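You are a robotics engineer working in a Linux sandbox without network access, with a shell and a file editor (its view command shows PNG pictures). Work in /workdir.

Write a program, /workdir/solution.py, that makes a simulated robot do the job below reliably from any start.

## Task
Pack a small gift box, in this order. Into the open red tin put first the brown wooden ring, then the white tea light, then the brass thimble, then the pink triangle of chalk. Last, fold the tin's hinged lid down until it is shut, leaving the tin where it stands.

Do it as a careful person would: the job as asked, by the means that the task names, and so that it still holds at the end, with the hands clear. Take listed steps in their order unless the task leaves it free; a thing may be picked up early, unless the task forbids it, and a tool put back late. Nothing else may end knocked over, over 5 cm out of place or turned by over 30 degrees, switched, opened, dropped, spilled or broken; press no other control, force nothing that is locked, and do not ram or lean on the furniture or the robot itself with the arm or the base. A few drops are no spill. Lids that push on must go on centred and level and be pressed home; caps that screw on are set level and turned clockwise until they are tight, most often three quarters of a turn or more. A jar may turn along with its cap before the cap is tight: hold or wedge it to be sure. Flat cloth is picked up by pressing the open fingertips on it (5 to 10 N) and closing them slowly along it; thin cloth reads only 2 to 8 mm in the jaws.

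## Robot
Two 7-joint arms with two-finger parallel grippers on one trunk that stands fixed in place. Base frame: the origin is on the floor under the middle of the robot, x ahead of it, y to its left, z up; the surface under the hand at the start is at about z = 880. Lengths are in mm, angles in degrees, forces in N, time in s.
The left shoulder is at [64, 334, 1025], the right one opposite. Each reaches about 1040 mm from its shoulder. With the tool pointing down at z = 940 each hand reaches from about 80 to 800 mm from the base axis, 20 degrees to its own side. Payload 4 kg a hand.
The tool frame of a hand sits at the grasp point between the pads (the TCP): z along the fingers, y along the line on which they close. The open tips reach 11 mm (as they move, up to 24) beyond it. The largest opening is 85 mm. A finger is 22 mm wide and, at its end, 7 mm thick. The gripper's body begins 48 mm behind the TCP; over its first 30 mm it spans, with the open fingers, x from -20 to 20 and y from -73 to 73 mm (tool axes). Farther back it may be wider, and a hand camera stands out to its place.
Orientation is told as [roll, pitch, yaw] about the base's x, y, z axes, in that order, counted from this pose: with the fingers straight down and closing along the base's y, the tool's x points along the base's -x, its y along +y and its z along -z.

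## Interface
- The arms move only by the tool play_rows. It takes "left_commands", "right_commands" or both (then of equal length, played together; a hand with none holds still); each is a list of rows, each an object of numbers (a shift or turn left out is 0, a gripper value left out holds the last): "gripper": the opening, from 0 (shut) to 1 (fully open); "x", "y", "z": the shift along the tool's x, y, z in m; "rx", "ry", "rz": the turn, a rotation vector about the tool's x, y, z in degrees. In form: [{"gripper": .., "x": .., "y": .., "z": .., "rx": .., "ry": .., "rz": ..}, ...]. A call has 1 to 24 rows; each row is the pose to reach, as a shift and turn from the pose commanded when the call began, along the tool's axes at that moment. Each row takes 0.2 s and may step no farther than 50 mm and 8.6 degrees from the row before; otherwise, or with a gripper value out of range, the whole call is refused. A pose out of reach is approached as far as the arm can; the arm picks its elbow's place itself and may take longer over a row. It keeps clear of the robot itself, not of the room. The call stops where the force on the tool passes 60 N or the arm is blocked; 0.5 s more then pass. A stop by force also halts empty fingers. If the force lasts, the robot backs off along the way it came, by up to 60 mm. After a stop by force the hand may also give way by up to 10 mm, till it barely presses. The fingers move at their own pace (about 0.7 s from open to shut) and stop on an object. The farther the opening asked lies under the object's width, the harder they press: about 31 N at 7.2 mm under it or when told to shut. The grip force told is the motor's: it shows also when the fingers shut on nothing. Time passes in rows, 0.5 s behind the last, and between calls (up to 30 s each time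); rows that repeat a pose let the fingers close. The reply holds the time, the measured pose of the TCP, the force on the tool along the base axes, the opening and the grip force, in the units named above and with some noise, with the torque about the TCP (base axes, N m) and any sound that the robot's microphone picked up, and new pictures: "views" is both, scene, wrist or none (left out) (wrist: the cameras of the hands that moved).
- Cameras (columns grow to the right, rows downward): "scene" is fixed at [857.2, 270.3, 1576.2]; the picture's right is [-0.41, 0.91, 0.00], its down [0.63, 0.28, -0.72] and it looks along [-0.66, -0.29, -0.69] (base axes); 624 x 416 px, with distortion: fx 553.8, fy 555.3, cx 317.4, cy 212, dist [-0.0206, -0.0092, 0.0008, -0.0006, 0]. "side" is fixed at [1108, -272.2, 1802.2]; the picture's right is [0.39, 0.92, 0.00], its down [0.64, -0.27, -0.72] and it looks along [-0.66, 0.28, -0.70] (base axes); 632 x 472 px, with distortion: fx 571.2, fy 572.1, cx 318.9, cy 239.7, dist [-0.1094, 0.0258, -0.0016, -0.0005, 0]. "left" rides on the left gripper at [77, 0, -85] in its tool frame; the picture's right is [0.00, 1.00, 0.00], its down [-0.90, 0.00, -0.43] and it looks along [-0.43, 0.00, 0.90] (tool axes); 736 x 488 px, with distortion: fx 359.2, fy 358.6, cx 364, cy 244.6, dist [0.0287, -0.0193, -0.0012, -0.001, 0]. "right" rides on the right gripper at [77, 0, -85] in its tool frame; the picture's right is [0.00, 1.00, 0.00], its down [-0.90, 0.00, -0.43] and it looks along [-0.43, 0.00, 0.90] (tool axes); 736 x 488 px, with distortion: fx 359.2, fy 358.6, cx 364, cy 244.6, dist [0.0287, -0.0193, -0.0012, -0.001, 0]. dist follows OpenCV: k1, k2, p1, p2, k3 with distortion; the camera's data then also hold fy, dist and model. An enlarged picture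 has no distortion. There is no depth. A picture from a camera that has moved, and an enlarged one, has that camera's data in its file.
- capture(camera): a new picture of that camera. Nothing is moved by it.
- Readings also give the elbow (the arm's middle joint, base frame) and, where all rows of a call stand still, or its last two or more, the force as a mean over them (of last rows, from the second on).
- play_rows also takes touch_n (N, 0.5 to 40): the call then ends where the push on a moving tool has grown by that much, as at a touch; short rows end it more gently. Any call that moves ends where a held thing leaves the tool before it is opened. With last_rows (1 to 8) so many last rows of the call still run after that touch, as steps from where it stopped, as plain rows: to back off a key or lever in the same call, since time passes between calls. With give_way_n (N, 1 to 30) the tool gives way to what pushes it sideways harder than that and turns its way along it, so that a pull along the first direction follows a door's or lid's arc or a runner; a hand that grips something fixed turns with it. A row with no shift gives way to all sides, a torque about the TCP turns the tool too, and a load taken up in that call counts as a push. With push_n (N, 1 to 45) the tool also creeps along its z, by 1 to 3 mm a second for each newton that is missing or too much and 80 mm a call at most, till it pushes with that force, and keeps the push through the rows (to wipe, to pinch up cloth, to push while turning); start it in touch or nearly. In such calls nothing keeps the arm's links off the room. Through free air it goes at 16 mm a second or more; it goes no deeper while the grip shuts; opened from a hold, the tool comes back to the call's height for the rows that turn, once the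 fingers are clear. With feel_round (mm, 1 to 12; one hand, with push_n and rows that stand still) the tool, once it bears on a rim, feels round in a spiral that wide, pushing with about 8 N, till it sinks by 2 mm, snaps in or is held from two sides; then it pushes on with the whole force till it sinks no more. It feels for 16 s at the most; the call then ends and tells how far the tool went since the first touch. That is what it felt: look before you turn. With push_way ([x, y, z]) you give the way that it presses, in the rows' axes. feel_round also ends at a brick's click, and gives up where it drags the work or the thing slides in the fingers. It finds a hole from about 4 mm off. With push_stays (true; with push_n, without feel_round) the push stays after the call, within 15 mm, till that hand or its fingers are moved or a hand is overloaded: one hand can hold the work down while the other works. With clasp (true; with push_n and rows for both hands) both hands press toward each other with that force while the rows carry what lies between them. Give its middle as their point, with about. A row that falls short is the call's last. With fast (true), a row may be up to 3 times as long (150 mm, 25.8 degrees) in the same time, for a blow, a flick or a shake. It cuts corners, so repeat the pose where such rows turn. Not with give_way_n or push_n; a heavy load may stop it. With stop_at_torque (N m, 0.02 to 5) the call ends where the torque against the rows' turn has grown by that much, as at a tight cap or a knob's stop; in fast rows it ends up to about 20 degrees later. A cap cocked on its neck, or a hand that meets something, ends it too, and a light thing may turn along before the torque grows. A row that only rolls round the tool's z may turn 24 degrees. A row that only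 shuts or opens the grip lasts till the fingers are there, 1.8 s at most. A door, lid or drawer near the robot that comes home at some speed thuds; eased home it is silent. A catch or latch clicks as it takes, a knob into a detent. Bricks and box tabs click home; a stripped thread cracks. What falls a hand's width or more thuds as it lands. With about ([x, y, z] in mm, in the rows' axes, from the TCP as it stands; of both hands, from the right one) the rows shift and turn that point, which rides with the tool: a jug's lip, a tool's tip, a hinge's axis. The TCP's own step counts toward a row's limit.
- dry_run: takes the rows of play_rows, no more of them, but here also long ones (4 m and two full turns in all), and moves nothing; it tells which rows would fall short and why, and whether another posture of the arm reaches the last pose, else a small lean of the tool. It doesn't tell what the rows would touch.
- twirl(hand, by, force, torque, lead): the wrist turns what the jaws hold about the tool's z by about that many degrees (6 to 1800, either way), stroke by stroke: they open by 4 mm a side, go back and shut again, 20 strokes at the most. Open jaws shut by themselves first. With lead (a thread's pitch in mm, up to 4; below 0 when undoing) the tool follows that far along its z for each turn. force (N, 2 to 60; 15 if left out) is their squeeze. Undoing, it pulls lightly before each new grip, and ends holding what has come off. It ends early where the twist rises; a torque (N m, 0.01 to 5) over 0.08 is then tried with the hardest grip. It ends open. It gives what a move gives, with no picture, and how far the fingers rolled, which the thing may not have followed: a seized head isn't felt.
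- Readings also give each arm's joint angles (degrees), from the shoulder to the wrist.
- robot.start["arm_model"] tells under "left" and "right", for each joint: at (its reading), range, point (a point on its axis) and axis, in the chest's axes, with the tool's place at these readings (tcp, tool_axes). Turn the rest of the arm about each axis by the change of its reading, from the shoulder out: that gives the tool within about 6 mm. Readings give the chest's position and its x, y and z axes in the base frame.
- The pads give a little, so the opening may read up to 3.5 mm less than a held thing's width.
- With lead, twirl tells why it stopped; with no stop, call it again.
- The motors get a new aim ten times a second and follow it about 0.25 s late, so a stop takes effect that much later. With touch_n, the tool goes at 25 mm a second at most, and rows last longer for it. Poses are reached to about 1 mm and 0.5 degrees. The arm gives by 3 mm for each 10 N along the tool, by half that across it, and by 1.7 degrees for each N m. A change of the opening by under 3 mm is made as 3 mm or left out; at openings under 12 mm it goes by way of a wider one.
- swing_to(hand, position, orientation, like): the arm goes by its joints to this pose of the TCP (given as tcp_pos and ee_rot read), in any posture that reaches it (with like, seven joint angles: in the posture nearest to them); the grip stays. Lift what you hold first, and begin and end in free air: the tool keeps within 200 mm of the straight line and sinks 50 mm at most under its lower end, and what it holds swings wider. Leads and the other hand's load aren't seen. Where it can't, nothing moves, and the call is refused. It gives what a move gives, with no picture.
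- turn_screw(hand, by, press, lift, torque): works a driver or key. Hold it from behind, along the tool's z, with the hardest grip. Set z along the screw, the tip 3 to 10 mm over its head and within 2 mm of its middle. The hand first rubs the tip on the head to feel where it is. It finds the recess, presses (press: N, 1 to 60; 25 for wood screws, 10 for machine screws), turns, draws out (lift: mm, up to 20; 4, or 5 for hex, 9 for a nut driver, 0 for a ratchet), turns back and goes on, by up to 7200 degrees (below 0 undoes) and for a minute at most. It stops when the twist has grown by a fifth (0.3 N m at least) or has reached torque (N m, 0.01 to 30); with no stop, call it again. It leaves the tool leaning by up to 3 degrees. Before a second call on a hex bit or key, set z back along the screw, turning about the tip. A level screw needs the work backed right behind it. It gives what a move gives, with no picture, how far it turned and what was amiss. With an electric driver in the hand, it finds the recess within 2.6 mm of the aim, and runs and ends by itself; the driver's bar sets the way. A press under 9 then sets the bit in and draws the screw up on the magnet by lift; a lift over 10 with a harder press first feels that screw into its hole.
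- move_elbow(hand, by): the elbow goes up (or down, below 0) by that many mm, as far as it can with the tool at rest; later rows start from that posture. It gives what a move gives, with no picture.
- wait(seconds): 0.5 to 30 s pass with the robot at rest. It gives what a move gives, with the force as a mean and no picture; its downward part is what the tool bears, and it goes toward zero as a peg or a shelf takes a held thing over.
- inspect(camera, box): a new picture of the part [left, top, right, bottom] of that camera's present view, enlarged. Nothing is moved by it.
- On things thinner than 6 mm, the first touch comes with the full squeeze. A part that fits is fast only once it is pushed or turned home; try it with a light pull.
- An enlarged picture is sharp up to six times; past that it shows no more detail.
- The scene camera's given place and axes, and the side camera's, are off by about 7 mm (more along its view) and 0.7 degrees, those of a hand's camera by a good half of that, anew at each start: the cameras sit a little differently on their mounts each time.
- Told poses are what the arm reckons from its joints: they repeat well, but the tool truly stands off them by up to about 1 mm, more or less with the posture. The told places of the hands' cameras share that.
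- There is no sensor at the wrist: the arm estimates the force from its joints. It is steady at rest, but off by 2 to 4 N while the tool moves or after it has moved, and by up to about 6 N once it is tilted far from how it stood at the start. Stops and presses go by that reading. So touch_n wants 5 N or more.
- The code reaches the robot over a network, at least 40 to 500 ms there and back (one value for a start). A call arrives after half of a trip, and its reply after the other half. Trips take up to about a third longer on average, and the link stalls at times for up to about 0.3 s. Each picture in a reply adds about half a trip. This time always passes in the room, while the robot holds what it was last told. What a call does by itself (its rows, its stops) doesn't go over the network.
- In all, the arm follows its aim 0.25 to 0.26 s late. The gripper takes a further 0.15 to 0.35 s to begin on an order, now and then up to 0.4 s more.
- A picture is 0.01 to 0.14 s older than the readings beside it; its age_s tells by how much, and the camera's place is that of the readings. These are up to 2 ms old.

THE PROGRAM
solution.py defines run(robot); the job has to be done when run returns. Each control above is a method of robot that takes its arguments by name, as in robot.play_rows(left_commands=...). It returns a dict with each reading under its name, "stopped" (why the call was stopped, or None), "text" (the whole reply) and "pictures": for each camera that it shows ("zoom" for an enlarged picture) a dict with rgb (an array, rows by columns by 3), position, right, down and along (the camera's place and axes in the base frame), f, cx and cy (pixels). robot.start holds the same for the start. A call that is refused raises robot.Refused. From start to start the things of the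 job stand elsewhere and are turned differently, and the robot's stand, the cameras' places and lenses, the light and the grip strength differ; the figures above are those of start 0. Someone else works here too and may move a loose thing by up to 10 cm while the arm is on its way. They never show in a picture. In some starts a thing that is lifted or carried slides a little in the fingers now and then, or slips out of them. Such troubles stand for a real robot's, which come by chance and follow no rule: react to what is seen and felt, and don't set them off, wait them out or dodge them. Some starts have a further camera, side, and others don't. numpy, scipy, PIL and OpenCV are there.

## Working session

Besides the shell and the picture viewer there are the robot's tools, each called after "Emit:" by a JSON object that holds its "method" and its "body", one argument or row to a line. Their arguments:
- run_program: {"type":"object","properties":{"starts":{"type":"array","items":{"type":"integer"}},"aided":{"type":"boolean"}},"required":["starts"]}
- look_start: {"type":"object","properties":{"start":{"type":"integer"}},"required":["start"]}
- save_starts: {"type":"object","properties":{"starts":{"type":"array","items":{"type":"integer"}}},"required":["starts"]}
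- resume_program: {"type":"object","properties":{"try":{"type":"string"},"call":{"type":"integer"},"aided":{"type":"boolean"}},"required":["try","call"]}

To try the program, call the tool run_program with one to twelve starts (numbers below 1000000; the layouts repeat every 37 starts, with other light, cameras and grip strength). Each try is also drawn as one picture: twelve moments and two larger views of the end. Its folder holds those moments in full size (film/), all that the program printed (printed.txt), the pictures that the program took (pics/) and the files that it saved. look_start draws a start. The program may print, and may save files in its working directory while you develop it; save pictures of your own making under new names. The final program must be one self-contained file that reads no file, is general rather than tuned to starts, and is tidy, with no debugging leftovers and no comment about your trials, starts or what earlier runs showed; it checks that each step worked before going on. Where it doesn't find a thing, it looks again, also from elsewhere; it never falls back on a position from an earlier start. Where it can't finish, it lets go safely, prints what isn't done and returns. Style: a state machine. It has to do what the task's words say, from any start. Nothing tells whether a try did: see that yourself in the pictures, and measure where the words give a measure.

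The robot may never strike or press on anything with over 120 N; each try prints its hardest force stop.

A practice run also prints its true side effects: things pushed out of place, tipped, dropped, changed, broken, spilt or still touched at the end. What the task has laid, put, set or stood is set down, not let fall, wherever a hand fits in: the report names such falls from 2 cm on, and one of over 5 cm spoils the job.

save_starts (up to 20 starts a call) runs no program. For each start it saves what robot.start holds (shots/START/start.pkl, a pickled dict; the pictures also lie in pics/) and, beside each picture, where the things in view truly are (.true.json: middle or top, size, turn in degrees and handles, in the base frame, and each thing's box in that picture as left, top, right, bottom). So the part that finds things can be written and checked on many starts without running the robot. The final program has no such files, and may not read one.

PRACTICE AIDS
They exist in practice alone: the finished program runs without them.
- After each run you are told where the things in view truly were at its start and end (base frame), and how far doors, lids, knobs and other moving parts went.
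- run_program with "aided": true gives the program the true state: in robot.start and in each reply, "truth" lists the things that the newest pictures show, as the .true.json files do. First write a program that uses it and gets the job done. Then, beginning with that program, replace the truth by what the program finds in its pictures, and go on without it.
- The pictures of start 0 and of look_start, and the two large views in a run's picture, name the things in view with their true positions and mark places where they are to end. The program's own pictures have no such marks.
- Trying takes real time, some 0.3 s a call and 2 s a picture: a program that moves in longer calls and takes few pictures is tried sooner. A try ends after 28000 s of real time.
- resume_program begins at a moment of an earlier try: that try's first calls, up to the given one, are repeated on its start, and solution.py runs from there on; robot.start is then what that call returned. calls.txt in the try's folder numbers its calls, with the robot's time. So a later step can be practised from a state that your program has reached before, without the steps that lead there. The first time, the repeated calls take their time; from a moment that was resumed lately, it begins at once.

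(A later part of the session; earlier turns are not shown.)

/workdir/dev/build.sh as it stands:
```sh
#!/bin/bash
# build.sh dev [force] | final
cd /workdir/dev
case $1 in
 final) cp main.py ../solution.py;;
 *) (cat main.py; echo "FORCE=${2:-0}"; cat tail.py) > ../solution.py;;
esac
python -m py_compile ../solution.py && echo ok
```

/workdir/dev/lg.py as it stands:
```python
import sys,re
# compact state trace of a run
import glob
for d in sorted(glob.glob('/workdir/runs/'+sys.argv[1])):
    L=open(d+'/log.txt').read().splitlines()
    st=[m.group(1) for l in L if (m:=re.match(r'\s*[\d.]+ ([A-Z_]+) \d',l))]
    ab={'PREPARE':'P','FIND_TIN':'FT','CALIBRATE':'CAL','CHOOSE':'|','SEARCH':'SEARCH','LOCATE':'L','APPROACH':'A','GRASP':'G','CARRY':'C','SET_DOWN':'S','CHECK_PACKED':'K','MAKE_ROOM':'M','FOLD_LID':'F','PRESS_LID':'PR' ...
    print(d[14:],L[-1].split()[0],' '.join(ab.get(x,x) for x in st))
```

```bash
cd /workdir/dev && sed -n 900,1360p main.py
```

```text
    def view(self):
        balls = np.vstack([finger_balls(self.gap), np.c_[self.load, np.full(len(self.load), 7)]])
        cover = np.c_[carried(self.pose, balls[:, :3]), balls[:, 3]]
        picture = self.robot.capture(camera=self.side)['pictures'][self.side]
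        return View(picture, np.zeros(6) if self.mount is None else self.mount, cover, self.table)


# ---------------------------------------------------------------------------- the job

class State(Enum):
    PREPARE = auto()
    FIND_TIN = auto()
    CALIBRATE = auto()
    CHOOSE = auto()
    SEARCH = auto()
    LOCATE = auto()
    APPROACH = auto()
    GRASP = auto()
    CARRY = auto()
    SET_DOWN = auto()
    CHECK_PACKED = auto()
    MAKE_ROOM = auto()
    FOLD_LID = auto()
    PRESS_LID = auto()
    CHECK_LID = auto()
    CHANGE_ARM = auto()
    RECOVER = auto()
    PUT_BACK = auto()
    START_AFRESH = auto()
    GIVE_UP = auto()
    RETREAT = auto()
    DONE = auto()


class Packer:
    """The state machine.  Each state is the method of its name, and returns the next state."""

    MOST_VISITS = 20                     # to one state, for one step of the job
    HOVER = 40.0                         # over a grasp
    PRESSES = (8.0, 18.0, 30.0, 40.0)    # N, on the lid, one after the other

    def __init__(self, robot):
        self.robot = robot
        self.arm, self.idle = Arm(robot, 'left'), Arm(robot, 'right')
        self.scene = Scene()
        self.packed = []
        self.shut = False
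        self.visits = Counter()
        self.mistaken = []               # spots at which a closer look did not show the thing
        self.taken = None                # the grasp that is planned, or was last made
        self.target = None               # the pose that sets the held thing down in the tin
        self.level = FLOOR               # the height on which it is set down
        self.parted = None               # where the thing left the fingers, until it is seen again

    def run(self):
        state = State.PREPARE
        while state is not State.DONE:
            self.visits[state, len(self.packed)] += 1
            if self.visited(state) > self.MOST_VISITS:
                state = State.GIVE_UP
            try:
                state = getattr(self, state.name.lower())()
            except (Trouble, self.robot.Refused) as trouble:
                print(f'{state.name}: {trouble}')
                state = State.DONE if state in (State.GIVE_UP, State.RETREAT) else State.RECOVER
        left = [f'the {kind.name} is not in the tin' for kind in ORDER[len(self.packed):]]
        left += [] if self.shut else ['the lid is not shut']
        print('Not done: ' + '; '.join(left) if left else 'All four things are in the tin, and its lid is shut.')

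    # ---- helpers

    @property
    def kind(self):
        """The thing whose turn it is."""
        return ORDER[len(self.packed)]

    def visited(self, state):
        """How often the state has been entered in this step of the job."""
        return self.visits[state, len(self.packed)]

    def travel(self, goal, least_z=0.0, arm=None):
        """Takes the hand to the goal, or as near over it as a route may go; slowly where it is tight."""
        arm = arm or self.arm
        arm.raise_elbow()
        balls = arm.balls()
        path = self.scene.route(arm.side, arm.pose, goal, balls, least_z)
        arm.move(path, np.clip(self.scene.clearance(path[1:], balls), 6, 40))

    def rise(self):
        """Goes straight up until the hand is clear of everything."""
        lift = self.scene.lift_needed(self.arm.pose, self.arm.balls())
        if lift > 1:
            self.arm.go(raised(self.arm.pose, lift), 10)

    def park(self, arm):
        self.travel(PARK * (1, SIDES[arm.side], 1, 1, 1, SIDES[arm.side]), TABLE + 200, arm)

    def unload(self, level):
        """Enters the thing that has left the fingers as lying under them: in the tin, on this level."""
        points = carried(self.arm.pose, self.arm.load)[:, :2]
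        x, y = points[0] - points.mean(0)
        spot = Spot(self.taken.spot.kind, points.mean(0), np.degrees(np.arctan2(y, x)), level)
        self.scene.spots[self.kind] = self.parted = spot if self.scene.tin.bears(spot) else replace(spot, base=TABLE)
        self.arm.load = NO_LOAD

    def view_from(self, eyes, target):
        """A view of the target from the first of the eyes that the arm can get to, or None."""
        pose = self.scene.vantage(self.arm.side, self.arm.pose, eyes, target, self.arm.gap)
        if pose is not None:
            with suppress(OutOfReach):
                self.travel(pose, min(pose[2], TABLE + 120))
                return self.arm.view()
        return None

    def fixed_views(self):
        for camera in ('scene', 'side'):
            if camera in self.robot.start['pictures']:
                yield View(self.robot.capture(camera=camera)['pictures'][camera])

    def sighting(self, view, kind):
        """The thing as this view shows it, or None.  A known spot that is out of view is trusted,
        unless the thing shows right under the camera."""
        tin, known = self.scene.tin, self.scene.spots.get(kind)
        handled = kind == self.kind and self.visited(State.GRASP) > 0
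        shapes = (THIMBLE, FALLEN_THIMBLE) if handled and kind == THIMBLE else (kind,)
        in_view = known is not None and view.shows(known, tin)
        if in_view and (spot := view.best_of([replace(known, kind=shape) for shape in shapes], tin)):
            return spot
        guesses = [guess for shape in shapes for guess in view.guesses(shape, tin)
                   if (handled or guess.base == TABLE)
                   and (known is None or in_view or np.linalg.norm(guess.xy - view.eye[:2]) < 150)
                   and not any(wrong.kind == kind and wrong.apart(guess) < 25 for wrong in self.mistaken)]
        return view.best_of(guesses, tin)

    def note(self, view):
        """Enters the things still to pack that the view shows, and returns their spots."""
        seen = {kind: spot for kind in ORDER[len(self.packed):] if (spot := self.sighting(view, kind))}
        self.scene.spots.update(seen)
        return seen

    def seen_tin(self, view):
        """The tin as this view shows it, also if it has been moved a little, or None."""
        tin, overlap = view.fit_tin(self.scene.tin)
        if overlap < GOOD_OVERLAP:
            tin = view.find_tin()
        return tin if tin and np.linalg.norm(tin.xy - self.scene.tin.xy) < 130 else None

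    def tin_has_moved(self, view, tolerance):
        """Tells whether the view shows the tin at another place, and if so enters that."""
        tin = self.seen_tin(view)
        if tin is None or np.linalg.norm(tin.xy - self.scene.tin.xy) < tolerance:
            return False
        self.scene.move_tin(replace(tin, lid=self.scene.tin.lid))
        return True

    def look_into_tin(self, offset=(0, 0)):
        """A view from above, with the tin and what has been packed brought up to date."""
        tin = self.scene.tin
        eyes = at_height(np.tile(tin.place(np.add(offset, (-6, 0))), (3, 1)), TABLE + np.array([230, 270, 310]))
        view = self.view_from(eyes, at_height(tin.xy, FLOOR))
        tin = view and self.seen_tin(view)
        if tin is None:
            raise Trouble('the tin is not seen well')
        self.scene.move_tin(tin)
        for kind in self.packed:
            known = self.scene.spots[kind]
            anywhere = [guess for guess in view.guesses(known.kind, tin) if guess.in_tin]
            self.scene.spots[kind] = view.best_of([known], tin) or view.best_of(anywhere, tin) or known
        return view

    def next_thing(self):
        self.packed.append(self.kind)
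        self.parted = None
        return State.MAKE_ROOM if self.packed[-1] is RING else State.CHOOSE

    # ---- states

    def prepare(self):
        for arm in (self.idle, self.arm):
            if arm.gap < OPEN - 3:
                arm.grip(OPEN)
        self.park(self.idle)
        return State.FIND_TIN

    def find_tin(self):
        self.scene.tin = None
        for x, y, lean in ((330, 30, 5), (420, 30, 15), (330, -150, 10), (330, 220, 10)):
            self.travel(np.array([x, y * SIDES[self.arm.side], TABLE + 330, lean, 0, 0.0]), TABLE + 230)
            self.scene.tin = self.arm.view().find_tin()
            if self.scene.tin:
                return State.CALIBRATE
        for view in self.fixed_views():
            self.scene.tin = self.scene.tin or view.find_tin()
        return State.CALIBRATE if self.scene.tin else State.GIVE_UP

    def calibrate(self):
        """Looks at the tin from several sides, which tells both its place and the camera's mount."""
        arm, tin = self.arm, self.scene.tin
        views = []
        for bearing, reach, height in ((180, 210, 380), (180, 100, 290), (270, 110, 290), (345, 100, 300)):
            bearings = SIDES[arm.side] * (bearing - np.array([0, 20, 40]))
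            views.append(self.view_from(at_height(tin.xy + reach * heading(bearings), TABLE + height),
                                        at_height(tin.xy, RIM)))
        views = [view for view in views if view]
        arm.mount, tin = calibrate(views, tin)
        arm.table = table_tint(views, tin)
        self.scene.move_tin(tin)
        for view in views:
            view.table = arm.table
            self.note(view)
        return State.CHOOSE

    def change_arm(self):
        self.arm.grip(OPEN)
        self.park(self.arm)
        self.arm, self.idle = self.idle, self.arm
        return State.CALIBRATE if self.arm.mount is None else State.CHOOSE

    def choose(self):
        if self.visited(State.RECOVER) // 3 > self.visited(State.START_AFRESH):
            return State.START_AFRESH
        if len(self.packed) == len(ORDER):
            return State.FOLD_LID
        spot = self.scene.spots.get(self.kind)
        if spot is None:
            return State.SEARCH
        return State.CHECK_PACKED if spot.in_tin else State.LOCATE

    def search(self):
        """Looks for the thing whose turn it is: with the fixed cameras, then from all round the tin."""
        kind, tin = self.kind, self.scene.tin
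        for view in self.fixed_views():
            view.table = table_tint([view], tin)
            if spot := self.sighting(view, kind):
                self.scene.spots[kind] = spot
                return State.CHOOSE
        self.arm.grip(OPEN)
        for uv in ((0, 0), (-150, 0), (-100, 150), (60, 150), (130, 0), (60, -150), (-100, -150)):
            target = tin.place(uv)
            view = self.view_from(at_height(target - [(0, 0), (60, 0), (120, 0)], TABLE + 310),
                                  at_height(target, TABLE))
            if view and kind in self.note(view):
                return State.CHOOSE
        self.mistaken.clear()
        if self.parted and self.parted.in_tin:
            print(f'The {kind.name} is not made out in the tin, but was let go there and lies nowhere else.')
            self.scene.spots[kind] = self.parted
            return self.next_thing()
        print(f'SEARCH: the {kind.name} was not found')
        return State.START_AFRESH if self.visited(State.START_AFRESH) < 3 else State.GIVE_UP

    def locate(self):
        """Looks at the thing from above until two views agree, as they do for what lies on the table."""
        kind, arm = self.kind, self.arm
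        used, sightings = [], []
        for _ in range(4):
            spot = self.scene.spots[kind]
            if spot.in_tin:
                return State.CHECK_PACKED
            now = carried(arm.pose, EYE[None])[0]
            eyes = at_height(spot.xy + np.vstack([r * heading(np.arange(0, 360, 45)) for r in (55, 130)]), TABLE + 280)
            eyes = [eye for eye in eyes if all(np.linalg.norm(eye - other) > 70 for other in used)]
            eyes.sort(key=lambda eye: (self.scene.tin.hides(at_height(spot.xy, spot.base + 1), eye),
                                       np.linalg.norm(eye[:2] - spot.xy) > 100, np.linalg.norm(eye - now)))
            view = self.view_from(eyes, spot.crown)
            if view is None:
                break
            used.append(view.eye)
            self.tin_has_moved(view, 12)
            if seen := self.note(view).get(kind):
                if any(seen.apart(earlier) < 6 for earlier in sightings):
                    self.parted = None
                    return State.APPROACH
                sightings.append(seen)
        self.mistaken += sightings + [spot, self.scene.spots.pop(kind)]
        return State.SEARCH

    def approach(self):
        """Hovers over the thing and looks again, until it lies where the grasp expects it."""
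        kind, spot = self.kind, self.scene.spots[self.kind]
        own = self.scene.grasp(self.arm.side, self.arm.pose, spot)
        if own is None or own.cost > 60:
            other = self.scene.grasp(self.idle.side, self.idle.pose, spot)
            if other and (own is None or other.cost + 60 < own.cost):
                return State.CHANGE_ARM
        if own is None:
            raise Trouble(f'no hand can get at the {kind.name}')
        if abs(self.arm.gap - own.opening) > 3:
            self.arm.grip(own.opening)
        self.travel(raised(own.pose, self.HOVER), TABLE + 65)
        view = self.arm.view()
        self.note(view)
        seen = view.best_of([spot], self.scene.tin, LIKELY)
        if seen is None:
            return State.LOCATE
        self.scene.spots[kind] = seen
        self.taken = self.scene.grasp(self.arm.side, self.arm.pose, seen)
        if self.taken is None or self.taken.opening != own.opening:
            return State.APPROACH
        return State.GRASP if np.abs(self.taken.pose - own.pose).max() < 5 else State.APPROACH

    def grasp(self):
        """Feels for the table beside the thing, makes sure that it is still there, and lifts it."""
        arm, grasp, spot, kind = self.arm, self.taken, self.taken.spot, self.taken.spot.kind
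        free = carried(grasp.pose, tip_corners(arm.gap))[:, 2].min() - spot.base
        error = arm.lower(raised(grasp.pose, -free), 4)
        if error > 4:
            raise Trouble(f'a finger came down on something by the {kind.name}')
        pose = raised(grasp.pose, error if error > -3 else 0)
        arm.go(pose, 4)
        seen = arm.view().best_of([spot], self.scene.tin, LIKELY)
        if seen is None or seen.apart(spot) > 5 + kind.slack:
            raise Trouble(f'the {kind.name} is no longer between the fingers')
        arm.grip(kind.width - SQUEEZE)
        if not arm.holding() or abs(arm.gap - kind.width) > 6:
            arm.grip(grasp.opening)
            raise Trouble(f'the fingers did not get the {kind.name}')
        points = at_height(np.vstack([spot.outline(kind.foot), spot.outline(kind.foot / 2)[::3]]), spot.base)
        arm.load = in_tool(grasp.pose, points)
        del self.scene.spots[kind]
        arm.go(raised(pose, 30), 8)
        return State.CARRY

    def carry(self):
        """Brings the thing over its place in the tin, and checks the tin from there."""
        arm, grasp = self.arm, self.taken
        self.target, self.level = self.scene.placement(arm.side, grasp.spot.kind, arm.load, grasp.pose[3])
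        self.travel(raised(self.target, RIM + ROUTE_MARGIN - self.level))
        return State.CARRY if self.tin_has_moved(arm.view(), 5) else State.SET_DOWN

    def set_down(self):
        """Lowers the thing until it bears, and lets go of it."""
        arm, kind = self.arm, self.taken.spot.kind
        error = arm.lower(self.target, 5)
        if error > 19:                   # up to there, it has slid down in the fingers or rests on another thing
            raise Trouble(f'the {kind.name} met something {error:.0f} mm over its place')
        arm.go(raised(arm.pose, 1))      # a finger that bears on the floor would drag the tin as it opens
        arm.grip(max(kind.width, arm.gap) + RELEASE)
        self.unload(self.level)
        arm.go(raised(self.target, RIM + ROUTE_MARGIN + 5 - self.level), 8)
        return State.CHECK_PACKED

    def check_packed(self):
        """Looks into the tin: the thing has to lie in it."""
        kind = self.kind
        for offset in ((0, 0), (-10, 25), (-10, -25)):
            view = self.look_into_tin(offset)
            if seen := self.note(view).get(kind):
                return self.next_thing() if seen.in_tin else State.LOCATE
        del self.scene.spots[kind]
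        raise Trouble(f'the {kind.name} is not seen in the tin')

    def make_room(self):
        """Slides the ring to the end of the tin, where the open hand cannot set it down."""
        arm = self.arm
        poses = self.scene.nudge(arm.side, self.scene.spots[RING])
        if poses is not None:
            arm.grip(0)
            self.travel(raised(poses[0], RIM + ROUTE_MARGIN - FLOOR))
            if arm.lower(poses[0], 0) < 3:
                arm.follow(interpolate([arm.pose, poses[1]]), 3, touch_n=TOUCH)
                arm.go(poses[1] - np.r_[4 * heading(self.scene.tin.yaw + 90), 0, 0, 0, 0], 4)
            arm.go(raised(arm.pose, RIM + ROUTE_MARGIN - FLOOR), 10)
            self.look_into_tin()
        return State.CHOOSE

    def fold_lid(self):
        """Pushes the lid over from behind, until it is nearly shut."""
        arm, scene = self.arm, self.scene
        path = scene.fold(arm.side)
        if path is None:
            if scene.fold(self.idle.side) is None:
                raise Trouble('no hand can get behind the lid')
            return State.CHANGE_ARM
        arm.grip(0)
        self.travel(path[0])
        if arm.lower(path[0], 0) > 5:
            raise Trouble('the fingers met something behind the lid')
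        arm.clicked = False
        arm.follow(path, 4, touch_n=TOUCH + 2)
        angle = scene.fold_angles()[np.argmin(np.linalg.norm(path[:, :3] - arm.pose[:3], axis=1))]
        scene.tin = replace(scene.tin, lid=min(angle, scene.tin.lid))
        if angle > 15:
            raise Trouble('the lid resists')
        return State.PRESS_LID

    def press_lid(self):
        """Presses the lid home, harder and harder, until its catch clicks."""
        arm, start = self.arm, self.arm.pose
        for force in self.PRESSES:
            arm.follow(interpolate([arm.pose, raised(start, -36)]), 1.5, touch_n=force)
            if arm.clicked:
                break
        arm.go(raised(start, 30), 10)
        return State.CHECK_LID

    def check_lid(self):
        """Measures the lid's angle from in front of the tin."""
        tin = self.scene.tin
        self.arm.grip(OPEN)
        eyes = at_height(tin.place([(-190, 0), (-150, 0), (-110, 0)]), TABLE + 230)
        view = self.view_from(eyes, at_height(tin.xy, RIM))
        fits = [view.fit_tin(replace(tin, lid=lid)) for lid in (0, 20, 50, 90)] if view else []
        tin, overlap = max(fits, key=lambda fit: fit[1], default=(tin, 0))
        if overlap < GOOD_OVERLAP:
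            raise Trouble('the tin is not seen well')
        self.scene.move_tin(tin)
        self.shut = tin.lid < (4 if self.arm.clicked else 1)
        return State.RETREAT if self.shut else State.CHOOSE

    def recover(self):
        """Gets the hand clear, and takes up the job again from what is seen."""
        arm, scene = self.arm, self.scene
        if len(arm.load) and not arm.holding():
            self.unload(FLOOR)
        self.rise()
        if len(arm.load):
            return State.PUT_BACK
        if scene.tin is None or arm.mount is None:
            return State.FIND_TIN
        return State.CHECK_LID if len(self.packed) == len(ORDER) else State.CHOOSE

    def put_back(self):
        """Sets the held thing down where it was taken from, to take it afresh."""
        grasp = self.taken
        self.travel(raised(grasp.pose, self.HOVER))
        self.arm.lower(grasp.pose, 4)
        self.arm.grip(grasp.opening)
        self.unload(grasp.spot.base)
        self.arm.go(raised(self.arm.pose, self.HOVER), 8)
        return State.CHOOSE

    def start_afresh(self):
        """After repeated trouble: unwinds the arm, and every second time goes on with the other one."""
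        with suppress(OutOfReach):
            self.park(self.arm)
        self.arm.unwind()
        return State.CHOOSE if self.visited(State.START_AFRESH) % 2 else State.CHANGE_ARM

    def give_up(self):
        if len(self.arm.load):
            self.put_back()
        return State.RETREAT

    def retreat(self):
        self.rise()
        self.arm.grip(OPEN)
        self.park(self.arm)
        return State.DONE


def run(robot):
    Packer(robot).run()
```

```bash
cd /workdir/dev && cat tail.py && python lg.py '024_*' | cut -c1-900 && ./build.sh dev && ls /workdir/runs | tail -5
```

```text
# ======================= development only =======================
import pickle as _pk
_N={RING:'cedar ring',TEA_LIGHT:'tea light',THIMBLE:'thimble',CHALK:'tailors chalk'}
_G={'n':0,'state':'','truth':None,'t':0,'P':None}
_log=open('log.txt','w')
def _p(*a): print(f"{_G['t']:6.1f}",*a,file=_log,flush=True)
np.set_printoptions(precision=1,suppress=True,linewidth=200)
def _tr(r):
    t=r.get('truth')
    if t is not None: _G['truth']=t.get('things',t) if isinstance(t,dict) else t
class _R:
    def __init__(s,r): s.r=r; s.start=r.start; s.Refused=r.Refused
    def capture(s,camera):
        r=s.r.capture(camera=camera); _tr(r); P=_G['P']; a=P.arm
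        _pk.dump({'pic':r['pictures'][camera],'truth':_G['truth'],'cam':camera,'state':_G['state'],'pose':a.pose,'gap':a.gap,'load':a.load,'mount':a.mount,
                  'tin':None if P.scene.tin is None else vars(P.scene.tin),'tint':a.table,'npacked':len(P.packed),
                  'spots':{k.name:(v.xy,v.yaw,v.base) for k,v in P.scene.spots.items()}},open(f"s{_G['n']:03d}_{_G['state']}_{camera}.pkl",'wb'))
        _p('   pic',_G['n'],camera); _G['n']+=1
        return r
    def play_rows(s,**k):
        r=s.r.play_rows(**k); _tr(r); _G['t']=r['t']; h='left' if 'left_commands' in k else 'right'
        heard=[l for l in r['text'].splitlines() if 'heard' in l]
        _p('  ',h[0],len(k[h+'_commands']),{a:b for a,b in k.items() if 'comm' not in a} or '',r[h+'_tcp_pos'],r[h+'_ee_rot'],'F',r[h+'_force'],'gap',r[h+'_finger_gap'],r[h+'_grip_force'],'j',np.round(r[h+'_joint angles']).astype(int),(r['stopped'] or '').replace('the force on the tool changed by as much as was asked','TOUCH')[:150],heard or '')
        return r
    def __getattr__(s,n): return getattr(s.r,n)
def _wrap(name):
    f=getattr(Packer,name)
    def g(self):
        _G['state']=name; _p(name.upper(),len(self.packed),'tin',None if self.scene.tin is None else np.array(list(vars(self.scene.tin).values())))
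        return f(self)
    setattr(Packer,name,g)
for _s in State:
    if _s is not State.DONE: _wrap(_s.name.lower())
_best=View.best_of; _match=View.match; _fit=View.fit_tin
def _m(self,g,tin):
    r=_match(self,g,tin); _G['sc'].append(round(float(r[1]),2)); return r
View.match=_m
def _f(self,g,o=None):
    r=_fit(self,g,o)
    if o is None: _p('     fit',np.array(list(vars(r[0]).values())),round(r[1],2))
    return r
View.fit_tin=_f
def _b(self,guesses,tin,least=SURE):
    _G['sc']=[]; r=_best(self,guesses,tin,least)
    if guesses and (r is not None or len(guesses)==1):
        kind=guesses[0].kind; t=[x for x in _G['truth'] or [] if x['name']==_N[kind]]; e=''
        if t:
            xy=np.array(t[0]['centre'][:2],float)-(0 if kind.round else 6.7*heading(t[0]['yaw']+90)); e=(xy,t[0]['centre'][2],t[0]['tilt'],'err',round(float(np.linalg.norm(xy-(r or guesses[0]).xy)),1))
        _p('     see',kind.name.split()[-1],None if r is None else (r.xy,round(r.yaw),r.base,r.kind.slack),_G['sc'],e)
    return r
View.best_of=_b
_choose=Packer.choose
def _c(self):
    if FORCE and len(self.packed)==FORCE-1 and self.visited(State.START_AFRESH)<2: return State.START_AFRESH
    return _choose(self)
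Packer.choose=_c
def run(robot):
    _tr(robot.start); P=Packer(_R(robot)); _G['P']=P; P.run()
024_start43 293.7 P FT CAL START_AFRESH START_AFRESH CHANGE_ARM CAL | L A G C S K M | L A G C S K | L A G C S K | L A CHANGE_ARM | L A G C S K | F PR KL end
024_start55 323.7 P FT CAL START_AFRESH START_AFRESH CHANGE_ARM CAL | L A G C S K M | L A G C S K | L A G C S K | L SEARCH | L A G C S K | F PR KL end
024_start79 267.0 P FT CAL START_AFRESH START_AFRESH CHANGE_ARM CAL | L A G RECOVER | L A G C S K M | L A G C S K | L A G C S K | L A G C S K | F PR KL end
024_start90 313.5 P FT CAL START_AFRESH START_AFRESH CHANGE_ARM CAL | L A G C S K M | L A G C S K | L A A G C S K | L A G C S K | F PR KL end
ok
023_start75
024_start43
024_start55
024_start79
024_start90
```

Emit:
{"method": "run_program", "body": {
  "starts": [111,113,114,115,118,119,123,128,130,131,132,134],
  "aided": true
}}

```text
start 111: the program ran to its end; ended at 271 s after 129 calls; force stops 0; side effects: none; picture: runs/025_start111/film.png
truly, at the start (base frame, mm): cedar ring middle [346.0, 26.0, 885.0], turned 47.0 degrees; red hinged tin top [500.0, 0.0, 884.0], turned -90.0 degrees; tea light middle [467.0, 144.0, 887.0], turned 13.0 degrees; thimble middle [389.0, 203.0, 890.0], turned -153.0 degrees; tailors chalk middle [327.0, -65.0, 883.0], turned -50.0 degrees; red hinged tin lid middle [551.0, 0.0, 988.0], turned to 92.0 degrees (shut 0.0, open 105.0); red hinged tin middle [500.0, 0.0, 910.0], turned -90.0 degrees; striped tea towel middle [499.0, -310.0, 881.0], its own corners [[719.0, -446.0, 881.0], [691.0, -146.0, 881.0], [289.0, -180.0, 881.0], [318.0, -480.0, 881.0]], 100% lying open
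truly, at the end (base frame, mm): cedar ring middle [486.0, 40.0, 889.0], turned -129.0 degrees; tea light middle [515.0, -18.0, 891.0], turned -57.0 degrees; thimble middle [530.0, 29.0, 894.0], turned 78.0 degrees; tailors chalk middle [490.0, -37.0, 887.0], turned -120.0 degrees; red hinged tin lid middle [499.0, 1.0, 943.0], turned to -0.0 degrees (shut 0.0, open 105.0); ironing press plug middle [305.0, -560.0, 928.0], turned 90.0 degrees; striped tea towel middle [499.0, -310.0, 881.0], its own corners [[719.0, -446.0, 881.0], [691.0, -146.0, 881.0], [289.0, -180.0, 881.0], [318.0, -480.0, 881.0]], 100% lying open
truly, parts that move: red hinged tin lid turns from 0 (shut) to 105 (open) degrees: 92 at the start, -0 to 92 on the way, -0 at the end
All four things are in the tin, and its lid is shut.

start 113: the program ran to its end; ended at 304 s after 157 calls; force stops 0; side effects: none; picture: runs/025_start113/film.png
truly, at the start (base frame, mm): cedar ring middle [452.0, -114.0, 885.0], turned -105.0 degrees; red hinged tin top [500.0, 0.0, 884.0], turned -90.0 degrees; tea light middle [350.0, 38.0, 887.0], turned 58.0 degrees; thimble middle [366.0, -120.0, 890.0], turned -16.0 degrees; tailors chalk middle [385.0, 205.0, 883.0], turned -136.0 degrees; red hinged tin lid middle [551.0, 0.0, 988.0], turned to 92.0 degrees (shut 0.0, open 105.0); red hinged tin middle [500.0, 0.0, 910.0], turned -90.0 degrees; striped tea towel middle [500.0, -310.0, 881.0], its own corners [[720.0, -446.0, 881.0], [691.0, -146.0, 881.0], [289.0, -180.0, 881.0], [318.0, -480.0, 881.0]], 100% lying open
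truly, at the end (base frame, mm): cedar ring middle [487.0, 40.0, 889.0], turned 140.0 degrees; red hinged tin top [500.0, 2.0, 884.0], turned -91.0 degrees; tea light middle [517.0, -19.0, 891.0], turned -35.0 degrees; thimble middle [528.0, 29.0, 894.0], turned -148.0 degrees; tailors chalk middle [475.0, -34.0, 887.0], turned 118.0 degrees; red hinged tin lid middle [499.0, 2.0, 943.0], turned to -0.0 degrees (shut 0.0, open 105.0); ironing press plug middle [305.0, -560.0, 928.0], turned 90.0 degrees; striped tea towel middle [500.0, -310.0, 881.0], its own corners [[720.0, -446.0, 881.0], [691.0, -146.0, 881.0], [289.0, -180.0, 881.0], [318.0, -480.0, 881.0]], 100% lying open
truly, parts that move: red hinged tin lid turns from 0 (shut) to 105 (open) degrees: 92 at the start, -0 to 92 on the way, -0 at the end
SET_DOWN: the pink chalk met something 48 mm over its place
All four things are in the tin, and its lid is shut.

start 114: the program ran to its end; ended at 260 s after 137 calls; force stops 0; side effects: none; picture: runs/025_start114/film.png
truly, at the start (base frame, mm): cedar ring middle [338.0, -142.0, 885.0], turned -119.0 degrees; red hinged tin top [550.0, -100.0, 884.0], turned -90.0 degrees; tea light middle [571.0, 106.0, 887.0], turned -122.0 degrees; thimble middle [335.0, -220.0, 890.0], turned 129.0 degrees; tailors chalk middle [356.0, 84.0, 883.0], turned 100.0 degrees; red hinged tin lid middle [601.0, -100.0, 988.0], turned to 92.0 degrees (shut 0.0, open 105.0); red hinged tin middle [550.0, -100.0, 910.0], turned -90.0 degrees; striped tea towel middle [550.0, -410.0, 881.0], its own corners [[770.0, -546.0, 881.0], [741.0, -246.0, 881.0], [339.0, -280.0, 881.0], [368.0, -580.0, 881.0]], 100% lying open
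truly, at the end (base frame, mm): cedar ring middle [537.0, -64.0, 889.0], turned 120.0 degrees; tea light middle [566.0, -120.0, 891.0], turned 148.0 degrees; thimble middle [578.0, -71.0, 894.0], turned 79.0 degrees; tailors chalk middle [535.0, -128.0, 887.0], turned 0.0 degrees; red hinged tin lid middle [549.0, -100.0, 943.0], turned to -0.0 degrees (shut 0.0, open 105.0); ironing press plug middle [355.0, -660.0, 928.0], turned 90.0 degrees
truly, parts that move: red hinged tin lid turns from 0 (shut) to 105 (open) degrees: 92 at the start, -0 to 92 on the way, -0 at the end
All four things are in the tin, and its lid is shut.

start 115: the program ran to its end; ended at 254 s after 133 calls; force stops 0; side effects: none; picture: runs/025_start115/film.png
truly, at the start (base frame, mm): cedar ring middle [383.0, 89.0, 885.0], turned -57.0 degrees; red hinged tin top [450.0, -50.0, 884.0], turned -90.0 degrees; tea light middle [272.0, -127.0, 887.0], turned 44.0 degrees; thimble middle [337.0, -146.0, 890.0], turned 108.0 degrees; tailors chalk middle [308.0, 137.0, 883.0], turned -51.0 degrees; red hinged tin lid middle [501.0, -50.0, 988.0], turned to 92.0 degrees (shut 0.0, open 105.0); red hinged tin middle [450.0, -50.0, 910.0], turned -90.0 degrees; striped tea towel middle [449.0, -360.0, 881.0], its own corners [[669.0, -496.0, 881.0], [641.0, -196.0, 881.0], [239.0, -230.0, 881.0], [268.0, -530.0, 881.0]], 100% lying open
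truly, at the end (base frame, mm): cedar ring middle [437.0, -14.0, 889.0], turned 169.0 degrees; red hinged tin top [450.0, -51.0, 884.0], turned -90.0 degrees; tea light middle [466.0, -72.0, 891.0], turned -46.0 degrees; thimble middle [480.0, -24.0, 894.0], turned -27.0 degrees; tailors chalk middle [439.0, -90.0, 887.0], turned -120.0 degrees; red hinged tin lid middle [449.0, -51.0, 943.0], turned to -0.0 degrees (shut 0.0, open 105.0); ironing press plug middle [255.0, -610.0, 928.0], turned 90.0 degrees; striped tea towel middle [449.0, -360.0, 881.0], its own corners [[669.0, -496.0, 881.0], [641.0, -196.0, 881.0], [239.0, -230.0, 881.0], [268.0, -530.0, 881.0]], 100% lying open; ironing press cord middle [497.0, -600.0, 895.0]
truly, parts that move: red hinged tin lid turns from 0 (shut) to 105 (open) degrees: 92 at the start, -0 to 92 on the way, -0 at the end
All four things are in the tin, and its lid is shut.

start 118: the program ran to its end; ended at 250 s after 134 calls; force stops 0; side effects: none; picture: runs/025_start118/film.png
truly, at the start (base frame, mm): cedar ring middle [329.0, -26.0, 885.0], turned -35.0 degrees; red hinged tin top [550.0, -50.0, 884.0], turned -90.0 degrees; tea light middle [379.0, 144.0, 887.0], turned -129.0 degrees; thimble middle [342.0, 54.0, 890.0], turned -56.0 degrees; tailors chalk middle [500.0, 157.0, 883.0], turned 97.0 degrees; red hinged tin lid middle [601.0, -50.0, 988.0], turned to 92.0 degrees (shut 0.0, open 105.0); red hinged tin middle [550.0, -50.0, 910.0], turned -90.0 degrees; striped tea towel middle [549.0, -360.0, 881.0], its own corners [[769.0, -496.0, 881.0], [741.0, -196.0, 881.0], [339.0, -230.0, 881.0], [368.0, -530.0, 881.0]], 100% lying open
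truly, at the end (base frame, mm): cedar ring middle [537.0, -12.0, 889.0], turned 160.0 degrees; red hinged tin top [550.0, -50.0, 884.0], turned -90.0 degrees; tea light middle [568.0, -71.0, 891.0], turned 103.0 degrees; thimble middle [577.0, -24.0, 894.0], turned -175.0 degrees; tailors chalk middle [534.0, -76.0, 887.0], turned 0.0 degrees; red hinged tin lid middle [549.0, -50.0, 943.0], turned to -0.0 degrees (shut 0.0, open 105.0); ironing press plug middle [355.0, -610.0, 928.0], turned 90.0 degrees
truly, parts that move: red hinged tin lid turns from 0 (shut) to 105 (open) degrees: 92 at the start, -0 to 92 on the way, -0 at the end
All four things are in the tin, and its lid is shut.

start 119: the program ran to its end; ended at 257 s after 134 calls; force stops 0; side effects: none; picture: runs/025_start119/film.png
truly, at the start (base frame, mm): cedar ring middle [422.0, -210.0, 885.0], turned -14.0 degrees; red hinged tin top [500.0, -100.0, 884.0], turned -90.0 degrees; tea light middle [345.0, 119.0, 887.0], turned -54.0 degrees; thimble middle [397.0, 17.0, 890.0], turned 24.0 degrees; tailors chalk middle [311.0, -77.0, 883.0], turned -115.0 degrees; red hinged tin lid middle [551.0, -100.0, 988.0], turned to 92.0 degrees (shut 0.0, open 105.0); red hinged tin middle [500.0, -100.0, 910.0], turned -90.0 degrees; striped tea towel middle [499.0, -410.0, 881.0], its own corners [[719.0, -546.0, 881.0], [691.0, -246.0, 881.0], [289.0, -280.0, 881.0], [318.0, -580.0, 881.0]], 100% lying open
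truly, at the end (base frame, mm): cedar ring middle [484.0, -66.0, 889.0], turned -110.0 degrees; red hinged tin top [501.0, -101.0, 884.0], turned -90.0 degrees; tea light middle [519.0, -121.0, 891.0], turned -173.0 degrees; thimble middle [531.0, -73.0, 894.0], turned -79.0 degrees; tailors chalk middle [492.0, -138.0, 887.0], turned -118.0 degrees; red hinged tin lid middle [499.0, -101.0, 943.0], turned to -0.0 degrees (shut 0.0, open 105.0); ironing press plug middle [305.0, -660.0, 928.0], turned 90.0 degrees; striped tea towel middle [499.0, -410.0, 881.0], its own corners [[719.0, -546.0, 881.0], [691.0, -246.0, 881.0], [289.0, -280.0, 881.0], [318.0, -580.0, 881.0]], 100% lying open
truly, parts that move: red hinged tin lid turns from 0 (shut) to 105 (open) degrees: 92 at the start, -0 to 92 on the way, -0 at the end
All four things are in the tin, and its lid is shut.

start 123: the program ran to its end; ended at 270 s after 134 calls; force stops 0; side effects: none; picture: runs/025_start123/film.png
truly, at the start (base frame, mm): cedar ring middle [331.0, -158.0, 885.0], turned 84.0 degrees; red hinged tin top [550.0, -50.0, 884.0], turned -90.0 degrees; tea light middle [591.0, 73.0, 887.0], turned -2.0 degrees; thimble middle [561.0, 149.0, 890.0], turned -62.0 degrees; tailors chalk middle [468.0, 159.0, 883.0], turned -116.0 degrees; red hinged tin lid middle [601.0, -50.0, 988.0], turned to 92.0 degrees (shut 0.0, open 105.0); red hinged tin middle [550.0, -50.0, 910.0], turned -90.0 degrees; striped tea towel middle [550.0, -360.0, 881.0], its own corners [[770.0, -496.0, 881.0], [741.0, -196.0, 881.0], [339.0, -230.0, 881.0], [368.0, -530.0, 881.0]], 100% lying open
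truly, at the end (base frame, mm): cedar ring middle [534.0, -14.0, 889.0], turned -93.0 degrees; tea light middle [566.0, -71.0, 891.0], turned 147.0 degrees; thimble middle [579.0, -25.0, 894.0], turned -123.0 degrees; tailors chalk middle [539.0, -88.0, 887.0], turned -119.0 degrees; red hinged tin lid middle [549.0, -50.0, 943.0], turned to -0.0 degrees (shut 0.0, open 105.0); ironing press plug middle [355.0, -610.0, 928.0], turned 90.0 degrees
truly, parts that move: red hinged tin lid turns from 0 (shut) to 105 (open) degrees: 92 at the start, -0 to 92 on the way, -0 at the end
All four things are in the tin, and its lid is shut.

start 128: the program ran to its end; ended at 254 s after 129 calls; force stops 0; side effects: none; picture: runs/025_start128/film.png
truly, at the start (base frame, mm): cedar ring middle [348.0, -60.0, 885.0], turned 103.0 degrees; red hinged tin top [450.0, -50.0, 884.0], turned -90.0 degrees; tea light middle [458.0, 143.0, 887.0], turned -118.0 degrees; thimble middle [284.0, 136.0, 890.0], turned 176.0 degrees; tailors chalk middle [385.0, 170.0, 883.0], turned 73.0 degrees; red hinged tin lid middle [501.0, -50.0, 988.0], turned to 92.0 degrees (shut 0.0, open 105.0); red hinged tin middle [450.0, -50.0, 910.0], turned -90.0 degrees; striped tea towel middle [449.0, -360.0, 881.0], its own corners [[669.0, -496.0, 881.0], [641.0, -196.0, 881.0], [239.0, -230.0, 881.0], [268.0, -530.0, 881.0]], 100% lying open
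truly, at the end (base frame, mm): cedar ring middle [435.0, -16.0, 889.0], turned -96.0 degrees; red hinged tin top [450.0, -50.0, 884.0], turned -90.0 degrees; tea light middle [466.0, -72.0, 891.0], turned 164.0 degrees; thimble middle [477.0, -23.0, 894.0], turned 57.0 degrees; tailors chalk middle [433.0, -80.0, 887.0], turned 0.0 degrees; red hinged tin lid middle [449.0, -50.0, 943.0], turned to -0.0 degrees (shut 0.0, open 105.0); ironing press plug middle [255.0, -610.0, 928.0], turned 90.0 degrees; striped tea towel middle [449.0, -360.0, 881.0], its own corners [[669.0, -496.0, 881.0], [641.0, -196.0, 881.0], [239.0, -230.0, 881.0], [268.0, -530.0, 881.0]], 100% lying open; ironing press cord middle [497.0, -600.0, 895.0]
truly, parts that move: red hinged tin lid turns from 0 (shut) to 105 (open) degrees: 92 at the start, -0 to 92 on the way, -0 at the end
All four things are in the tin, and its lid is shut.

start 130: the program ran to its end; ended at 244 s after 132 calls; force stops 0; side effects: none; picture: runs/025_start130/film.png
truly, at the start (base frame, mm): cedar ring middle [346.0, -130.0, 885.0], turned 158.0 degrees; red hinged tin top [450.0, -50.0, 884.0], turned -90.0 degrees; tea light middle [502.0, 135.0, 887.0], turned -140.0 degrees; thimble middle [357.0, 151.0, 890.0], turned 36.0 degrees; tailors chalk middle [429.0, 155.0, 883.0], turned 73.0 degrees; red hinged tin lid middle [501.0, -50.0, 988.0], turned to 92.0 degrees (shut 0.0, open 105.0); red hinged tin middle [450.0, -50.0, 910.0], turned -90.0 degrees; striped tea towel middle [450.0, -360.0, 881.0], its own corners [[670.0, -496.0, 881.0], [641.0, -196.0, 881.0], [239.0, -230.0, 881.0], [268.0, -530.0, 881.0]], 100% lying open
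truly, at the end (base frame, mm): cedar ring middle [437.0, -12.0, 889.0], turned -4.0 degrees; tea light middle [468.0, -68.0, 891.0], turned 164.0 degrees; thimble middle [478.0, -20.0, 894.0], turned -96.0 degrees; tailors chalk middle [432.0, -73.0, 887.0], turned 0.0 degrees; red hinged tin lid middle [449.0, -49.0, 943.0], turned to -0.0 degrees (shut 0.0, open 105.0); ironing press plug middle [255.0, -610.0, 928.0], turned 90.0 degrees; striped tea towel middle [450.0, -360.0, 881.0], its own corners [[670.0, -496.0, 881.0], [641.0, -196.0, 881.0], [239.0, -230.0, 881.0], [268.0, -530.0, 881.0]], 100% lying open; ironing press cord middle [497.0, -600.0, 895.0]
truly, parts that move: red hinged tin lid turns from 0 (shut) to 105 (open) degrees: 92 at the start, -0 to 92 on the way, -0 at the end
All four things are in the tin, and its lid is shut.

start 131: the program ran to its end; ended at 237 s after 131 calls; force stops 0; side effects: none; picture: runs/025_start131/film.png
truly, at the start (base frame, mm): cedar ring middle [346.0, -109.0, 885.0], turned 164.0 degrees; red hinged tin top [550.0, 0.0, 884.0], turned -90.0 degrees; tea light middle [340.0, 88.0, 887.0], turned 4.0 degrees; thimble middle [356.0, 38.0, 890.0], turned -83.0 degrees; tailors chalk middle [676.0, 131.0, 883.0], turned -179.0 degrees; red hinged tin lid middle [601.0, 0.0, 988.0], turned to 92.0 degrees (shut 0.0, open 105.0); red hinged tin middle [550.0, 0.0, 910.0], turned -90.0 degrees; striped tea towel middle [550.0, -310.0, 881.0], its own corners [[770.0, -446.0, 881.0], [741.0, -146.0, 881.0], [339.0, -180.0, 881.0], [368.0, -480.0, 881.0]], 100% lying open
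truly, at the end (base frame, mm): cedar ring middle [537.0, 40.0, 889.0], turned 61.0 degrees; tea light middle [566.0, -19.0, 891.0], turned -114.0 degrees; thimble middle [579.0, 29.0, 894.0], turned 154.0 degrees; tailors chalk middle [535.0, -28.0, 887.0], turned -1.0 degrees; red hinged tin lid middle [549.0, 2.0, 943.0], turned to -0.0 degrees (shut 0.0, open 105.0); ironing press plug middle [355.0, -560.0, 928.0], turned 90.0 degrees
truly, parts that move: red hinged tin lid turns from 0 (shut) to 105 (open) degrees: 92 at the start, -0 to 92 on the way, -0 at the end
All four things are in the tin, and its lid is shut.

start 132: the program ran to its end; ended at 242 s after 136 calls; force stops 0; side effects: none; picture: runs/025_start132/film.png
truly, at the start (base frame, mm): cedar ring middle [422.0, -62.0, 885.0], turned -55.0 degrees; red hinged tin top [550.0, -50.0, 884.0], turned -90.0 degrees; tea light middle [526.0, 95.0, 887.0], turned -101.0 degrees; thimble middle [480.0, 106.0, 890.0], turned 2.0 degrees; tailors chalk middle [456.0, 157.0, 883.0], turned -145.0 degrees; red hinged tin lid middle [601.0, -50.0, 988.0], turned to 92.0 degrees (shut 0.0, open 105.0); red hinged tin middle [550.0, -50.0, 910.0], turned -90.0 degrees; striped tea towel middle [550.0, -360.0, 881.0], its own corners [[770.0, -496.0, 881.0], [741.0, -196.0, 881.0], [339.0, -230.0, 881.0], [368.0, -530.0, 881.0]], 100% lying open
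truly, at the end (base frame, mm): cedar ring middle [536.0, -11.0, 889.0], turned -70.0 degrees; tea light middle [566.0, -69.0, 891.0], turned -122.0 degrees; thimble middle [578.0, -23.0, 894.0], turned -88.0 degrees; tailors chalk middle [527.0, -88.0, 887.0], turned 119.0 degrees; red hinged tin lid middle [549.0, -50.0, 943.0], turned to -0.0 degrees (shut 0.0, open 105.0); ironing press plug middle [355.0, -610.0, 928.0], turned 90.0 degrees
truly, parts that move: red hinged tin lid turns from 0 (shut) to 105 (open) degrees: 92 at the start, -0 to 92 on the way, -0 at the end
All four things are in the tin, and its lid is shut.

start 134: the program ran to its end; ended at 278 s after 133 calls; force stops 0; side effects: none; picture: runs/025_start134/film.png
truly, at the start (base frame, mm): cedar ring middle [341.0, 119.0, 885.0], turned -91.0 degrees; red hinged tin top [500.0, 0.0, 884.0], turned -90.0 degrees; tea light middle [274.0, -33.0, 887.0], turned 93.0 degrees; thimble middle [512.0, 134.0, 890.0], turned 66.0 degrees; tailors chalk middle [399.0, -72.0, 883.0], turned -40.0 degrees; red hinged tin lid middle [551.0, 0.0, 988.0], turned to 92.0 degrees (shut 0.0, open 105.0); striped tea towel middle [499.0, -310.0, 881.0], its own corners [[719.0, -446.0, 881.0], [691.0, -146.0, 881.0], [289.0, -180.0, 881.0], [318.0, -480.0, 881.0]], 100% lying open; red hinged tin middle [500.0, 0.0, 910.0], turned -90.0 degrees; ironing press plug middle [305.0, -560.0, 928.0], turned 90.0 degrees
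truly, at the end (base frame, mm): cedar ring middle [488.0, 38.0, 889.0], turned 135.0 degrees; tea light middle [517.0, -21.0, 891.0], turned 3.0 degrees; thimble middle [527.0, 26.0, 894.0], turned 56.0 degrees; tailors chalk middle [491.0, -38.0, 887.0], turned -117.0 degrees; red hinged tin lid middle [499.0, 0.0, 943.0], turned to -0.0 degrees (shut 0.0, open 105.0); ironing press plug middle [305.0, -560.0, 928.0], turned 90.0 degrees; striped tea towel middle [499.0, -310.0, 881.0], its own corners [[719.0, -446.0, 881.0], [691.0, -146.0, 881.0], [289.0, -180.0, 881.0], [318.0, -480.0, 881.0]], 100% lying open
truly, parts that move: red hinged tin lid turns from 0 (shut) to 105 (open) degrees: 92 at the start, -0 to 92 on the way, -0 at the end
All four things are in the tin, and its lid is shut.
```

```bash
cd /workdir/dev && python lg.py '025_*' | cut -c1-400; cat ctx.py; grep -n "^ *[0-9.]* [A-Z_]* 3" ../runs/025_start113/log.txt | head -40
```

```text
025_start111 271.2 P FT CAL | L A G C S K M | L A G C S K | L A G C S K | L A G C S K | F PR KL end
025_start113 303.5 P FT CAL | L A G C S K M | L A G C S K | L A G C S K | L A G C S RECOVER PUT_BACK | L A G C S K | F PR KL end
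025_start114 259.7 P FT CAL | L A L A G C S K M | L A G C S K | L A G C S K | L A G C S K | F PR KL end
025_start115 253.9 P FT CAL | L A G C S K M | L A G C S K | L A G C S K | L A G C S K | F PR KL end
025_start118 249.7 P FT CAL | L A G C S K M | L A G C S K | L A G C S K | L A G C S K | F PR KL end
025_start119 257.0 P FT CAL | L A G C S K M | L A G C S K | L A G C S K | L A G C S K | F PR KL end
025_start123 269.5 P FT CAL | L A G C S K M | L A G C S K | L A G C S K | L A G C S K | F PR KL end
025_start128 254.3 P FT CAL | L A G C S K M | L A G C S K | L A G C S K | L A G C S K | F PR KL end
025_start130 243.9 P FT CAL | L A G C S K M | L A G C S K | L A G C S K | L A G C S K | F PR KL end
025_start131 236.7 P FT CAL | L A G C S K M | L A G C S K | L A G C S K | L A G C S K | F PR KL end
025_start132 241.9 P FT CAL | L A L A G C S K M | L A G C S K | L A G C S K | L A G C S K | F PR KL end
025_start134 277.5 P FT CAL | L A G C S K M | L A G C S K | L A G C S K | L A G C S K | F PR KL end
import sys,re
# ctx.py run pattern before after
L=open(f'/workdir/runs/{sys.argv[1]}/log.txt').read().splitlines(); pat=sys.argv[2]; b,a=int(sys.argv[3]),int(sys.argv[4]); mx=int(sys.argv[5]) if len(sys.argv)>5 else 9
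def short(l):
    l=re.sub(r' j \[.*?\]','',l); l=l.replace('array','').replace("{'touch_n': ","t{"); l=re.sub(r'; the commanded pose.*?(\[|$)',r' \1',l); l=re.sub(r' +',' ',l); return l[:200]
last=-1;n=0
for i,l in enumerate(L):
    if re.search(pat,l):
        n+=1
        if n>mx: break
        lo=max(i-b,last+1)
        if lo>last+1: print('...')
        for x in L[lo:i+a+1]: print(short(x))
        last=max(last,i+a)
2:   3.6    r 11  [230.1, -449.9, 1209.9] [0.0, 0.1, -59.8] F [-0.1, 0.3, 0.3] gap 85.1 0.0 j [ -8 -14  18  88   4 106 147]  
3:   3.6 FIND_TIN 0 tin None
40:  30.8    l 7  [453.3, -113.5, 942.5] [-0.1, -0.2, 109.9] F [1.4, 1.2, 1.9] gap 63.1 0.0 j [47 43 -2 61  2 76 21]  
41:  30.8    pic 7 left
42:  30.8      see ring (array([ 452.8, -112.7]), 0, 880.0, 0.0) [0.82] (array([ 452., -114.]), 885.0, 0, 'err', 1.5)
43:  30.8      see thimble (array([ 365.4, -118.2]), 0, 880.0, 0.0) [0.7] (array([ 366., -120.]), 890.0, 0, 'err', 1.9)
44:  30.8      see ring (array([ 452.8, -112.7]), 0, 880.0, 0.0) [0.82] (array([ 452., -114.]), 885.0, 0, 'err', 1.5)
45:  30.8 GRASP 0 tin [500.4   1.2  -0.2  91.9]
46:  32.2    l 1  [453.0, -112.2, 943.3] [-0.1, 0.4, 110.0] F [1.5, 1.6, 0.7] gap 63.1 0.0 j [47 43 -2 62  2 75 21]  
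47:  34.5    l 8 {'touch_n': 6.0} [452.1, -113.5, 909.1] [-0.1, -0.1, 110.0] F [0.9, 1.3, 2.2] gap 63.1 0.1 j [47 45 -2 65  2 70 20]  
48:  37.1    l 8 {'touch_n': 6.0} [453.2, -112.5, 898.3] [0.0, 0.0, 110.0] F [1.3, 2.1, 3.1] gap 63.1 0.5 j [47 45 -2 66  2 69 21] stopped in row 8 (left hand): TOUCH; the commanded pose now lies on the row's line, as far along as the tool got 
49:  38.2    l 2  [453.1, -112.5, 904.4] [0.0, 0.1, 110.0] F [0.4, 1.8, -2.1] gap 63.1 0.1 j [47 45 -2 66  2 70 21]  
50:  38.2    pic 8 left
51:  38.2      see ring (array([ 452.8, -113.3]), 0, 880.0, 0.0) [0.82] (array([ 452., -114.]), 885.0, 0, 'err', 1.1)
175: 174.8 CHOOSE 3 tin [500.4   3.7  -0.6  92. ]
176: 174.8 LOCATE 3 tin [500.4   3.7  -0.6  92. ]
185: 182.4 APPROACH 3 tin [500.4   3.7  -0.6  92. ]
191: 189.2 GRASP 3 tin [500.4   3.7  -0.6  92. ]
199: 198.9 CARRY 3 tin [500.4   3.7  -0.6  92. ]
204: 205.4 SET_DOWN 3 tin [500.4   3.7  -0.6  92. ]
207: 209.2 RECOVER 3 tin [500.4   3.7  -0.6  92. ]
209: 210.3 PUT_BACK 3 tin [500.4   3.7  -0.6  92. ]
216: 226.2 CHOOSE 3 tin [500.4   3.7  -0.6  92. ]
217: 226.2 LOCATE 3 tin [500.4   3.7  -0.6  92. ]
226: 230.7 APPROACH 3 tin [500.4   3.7  -0.6  92. ]
231: 234.7 GRASP 3 tin [500.4   3.7  -0.6  92. ]
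240: 245.4 CARRY 3 tin [500.4   3.7  -0.6  92. ]
245: 251.9 SET_DOWN 3 tin [500.4   3.7  -0.6  92. ]
252: 264.2 CHECK_PACKED 3 tin [500.4   3.7  -0.6  92. ]
```

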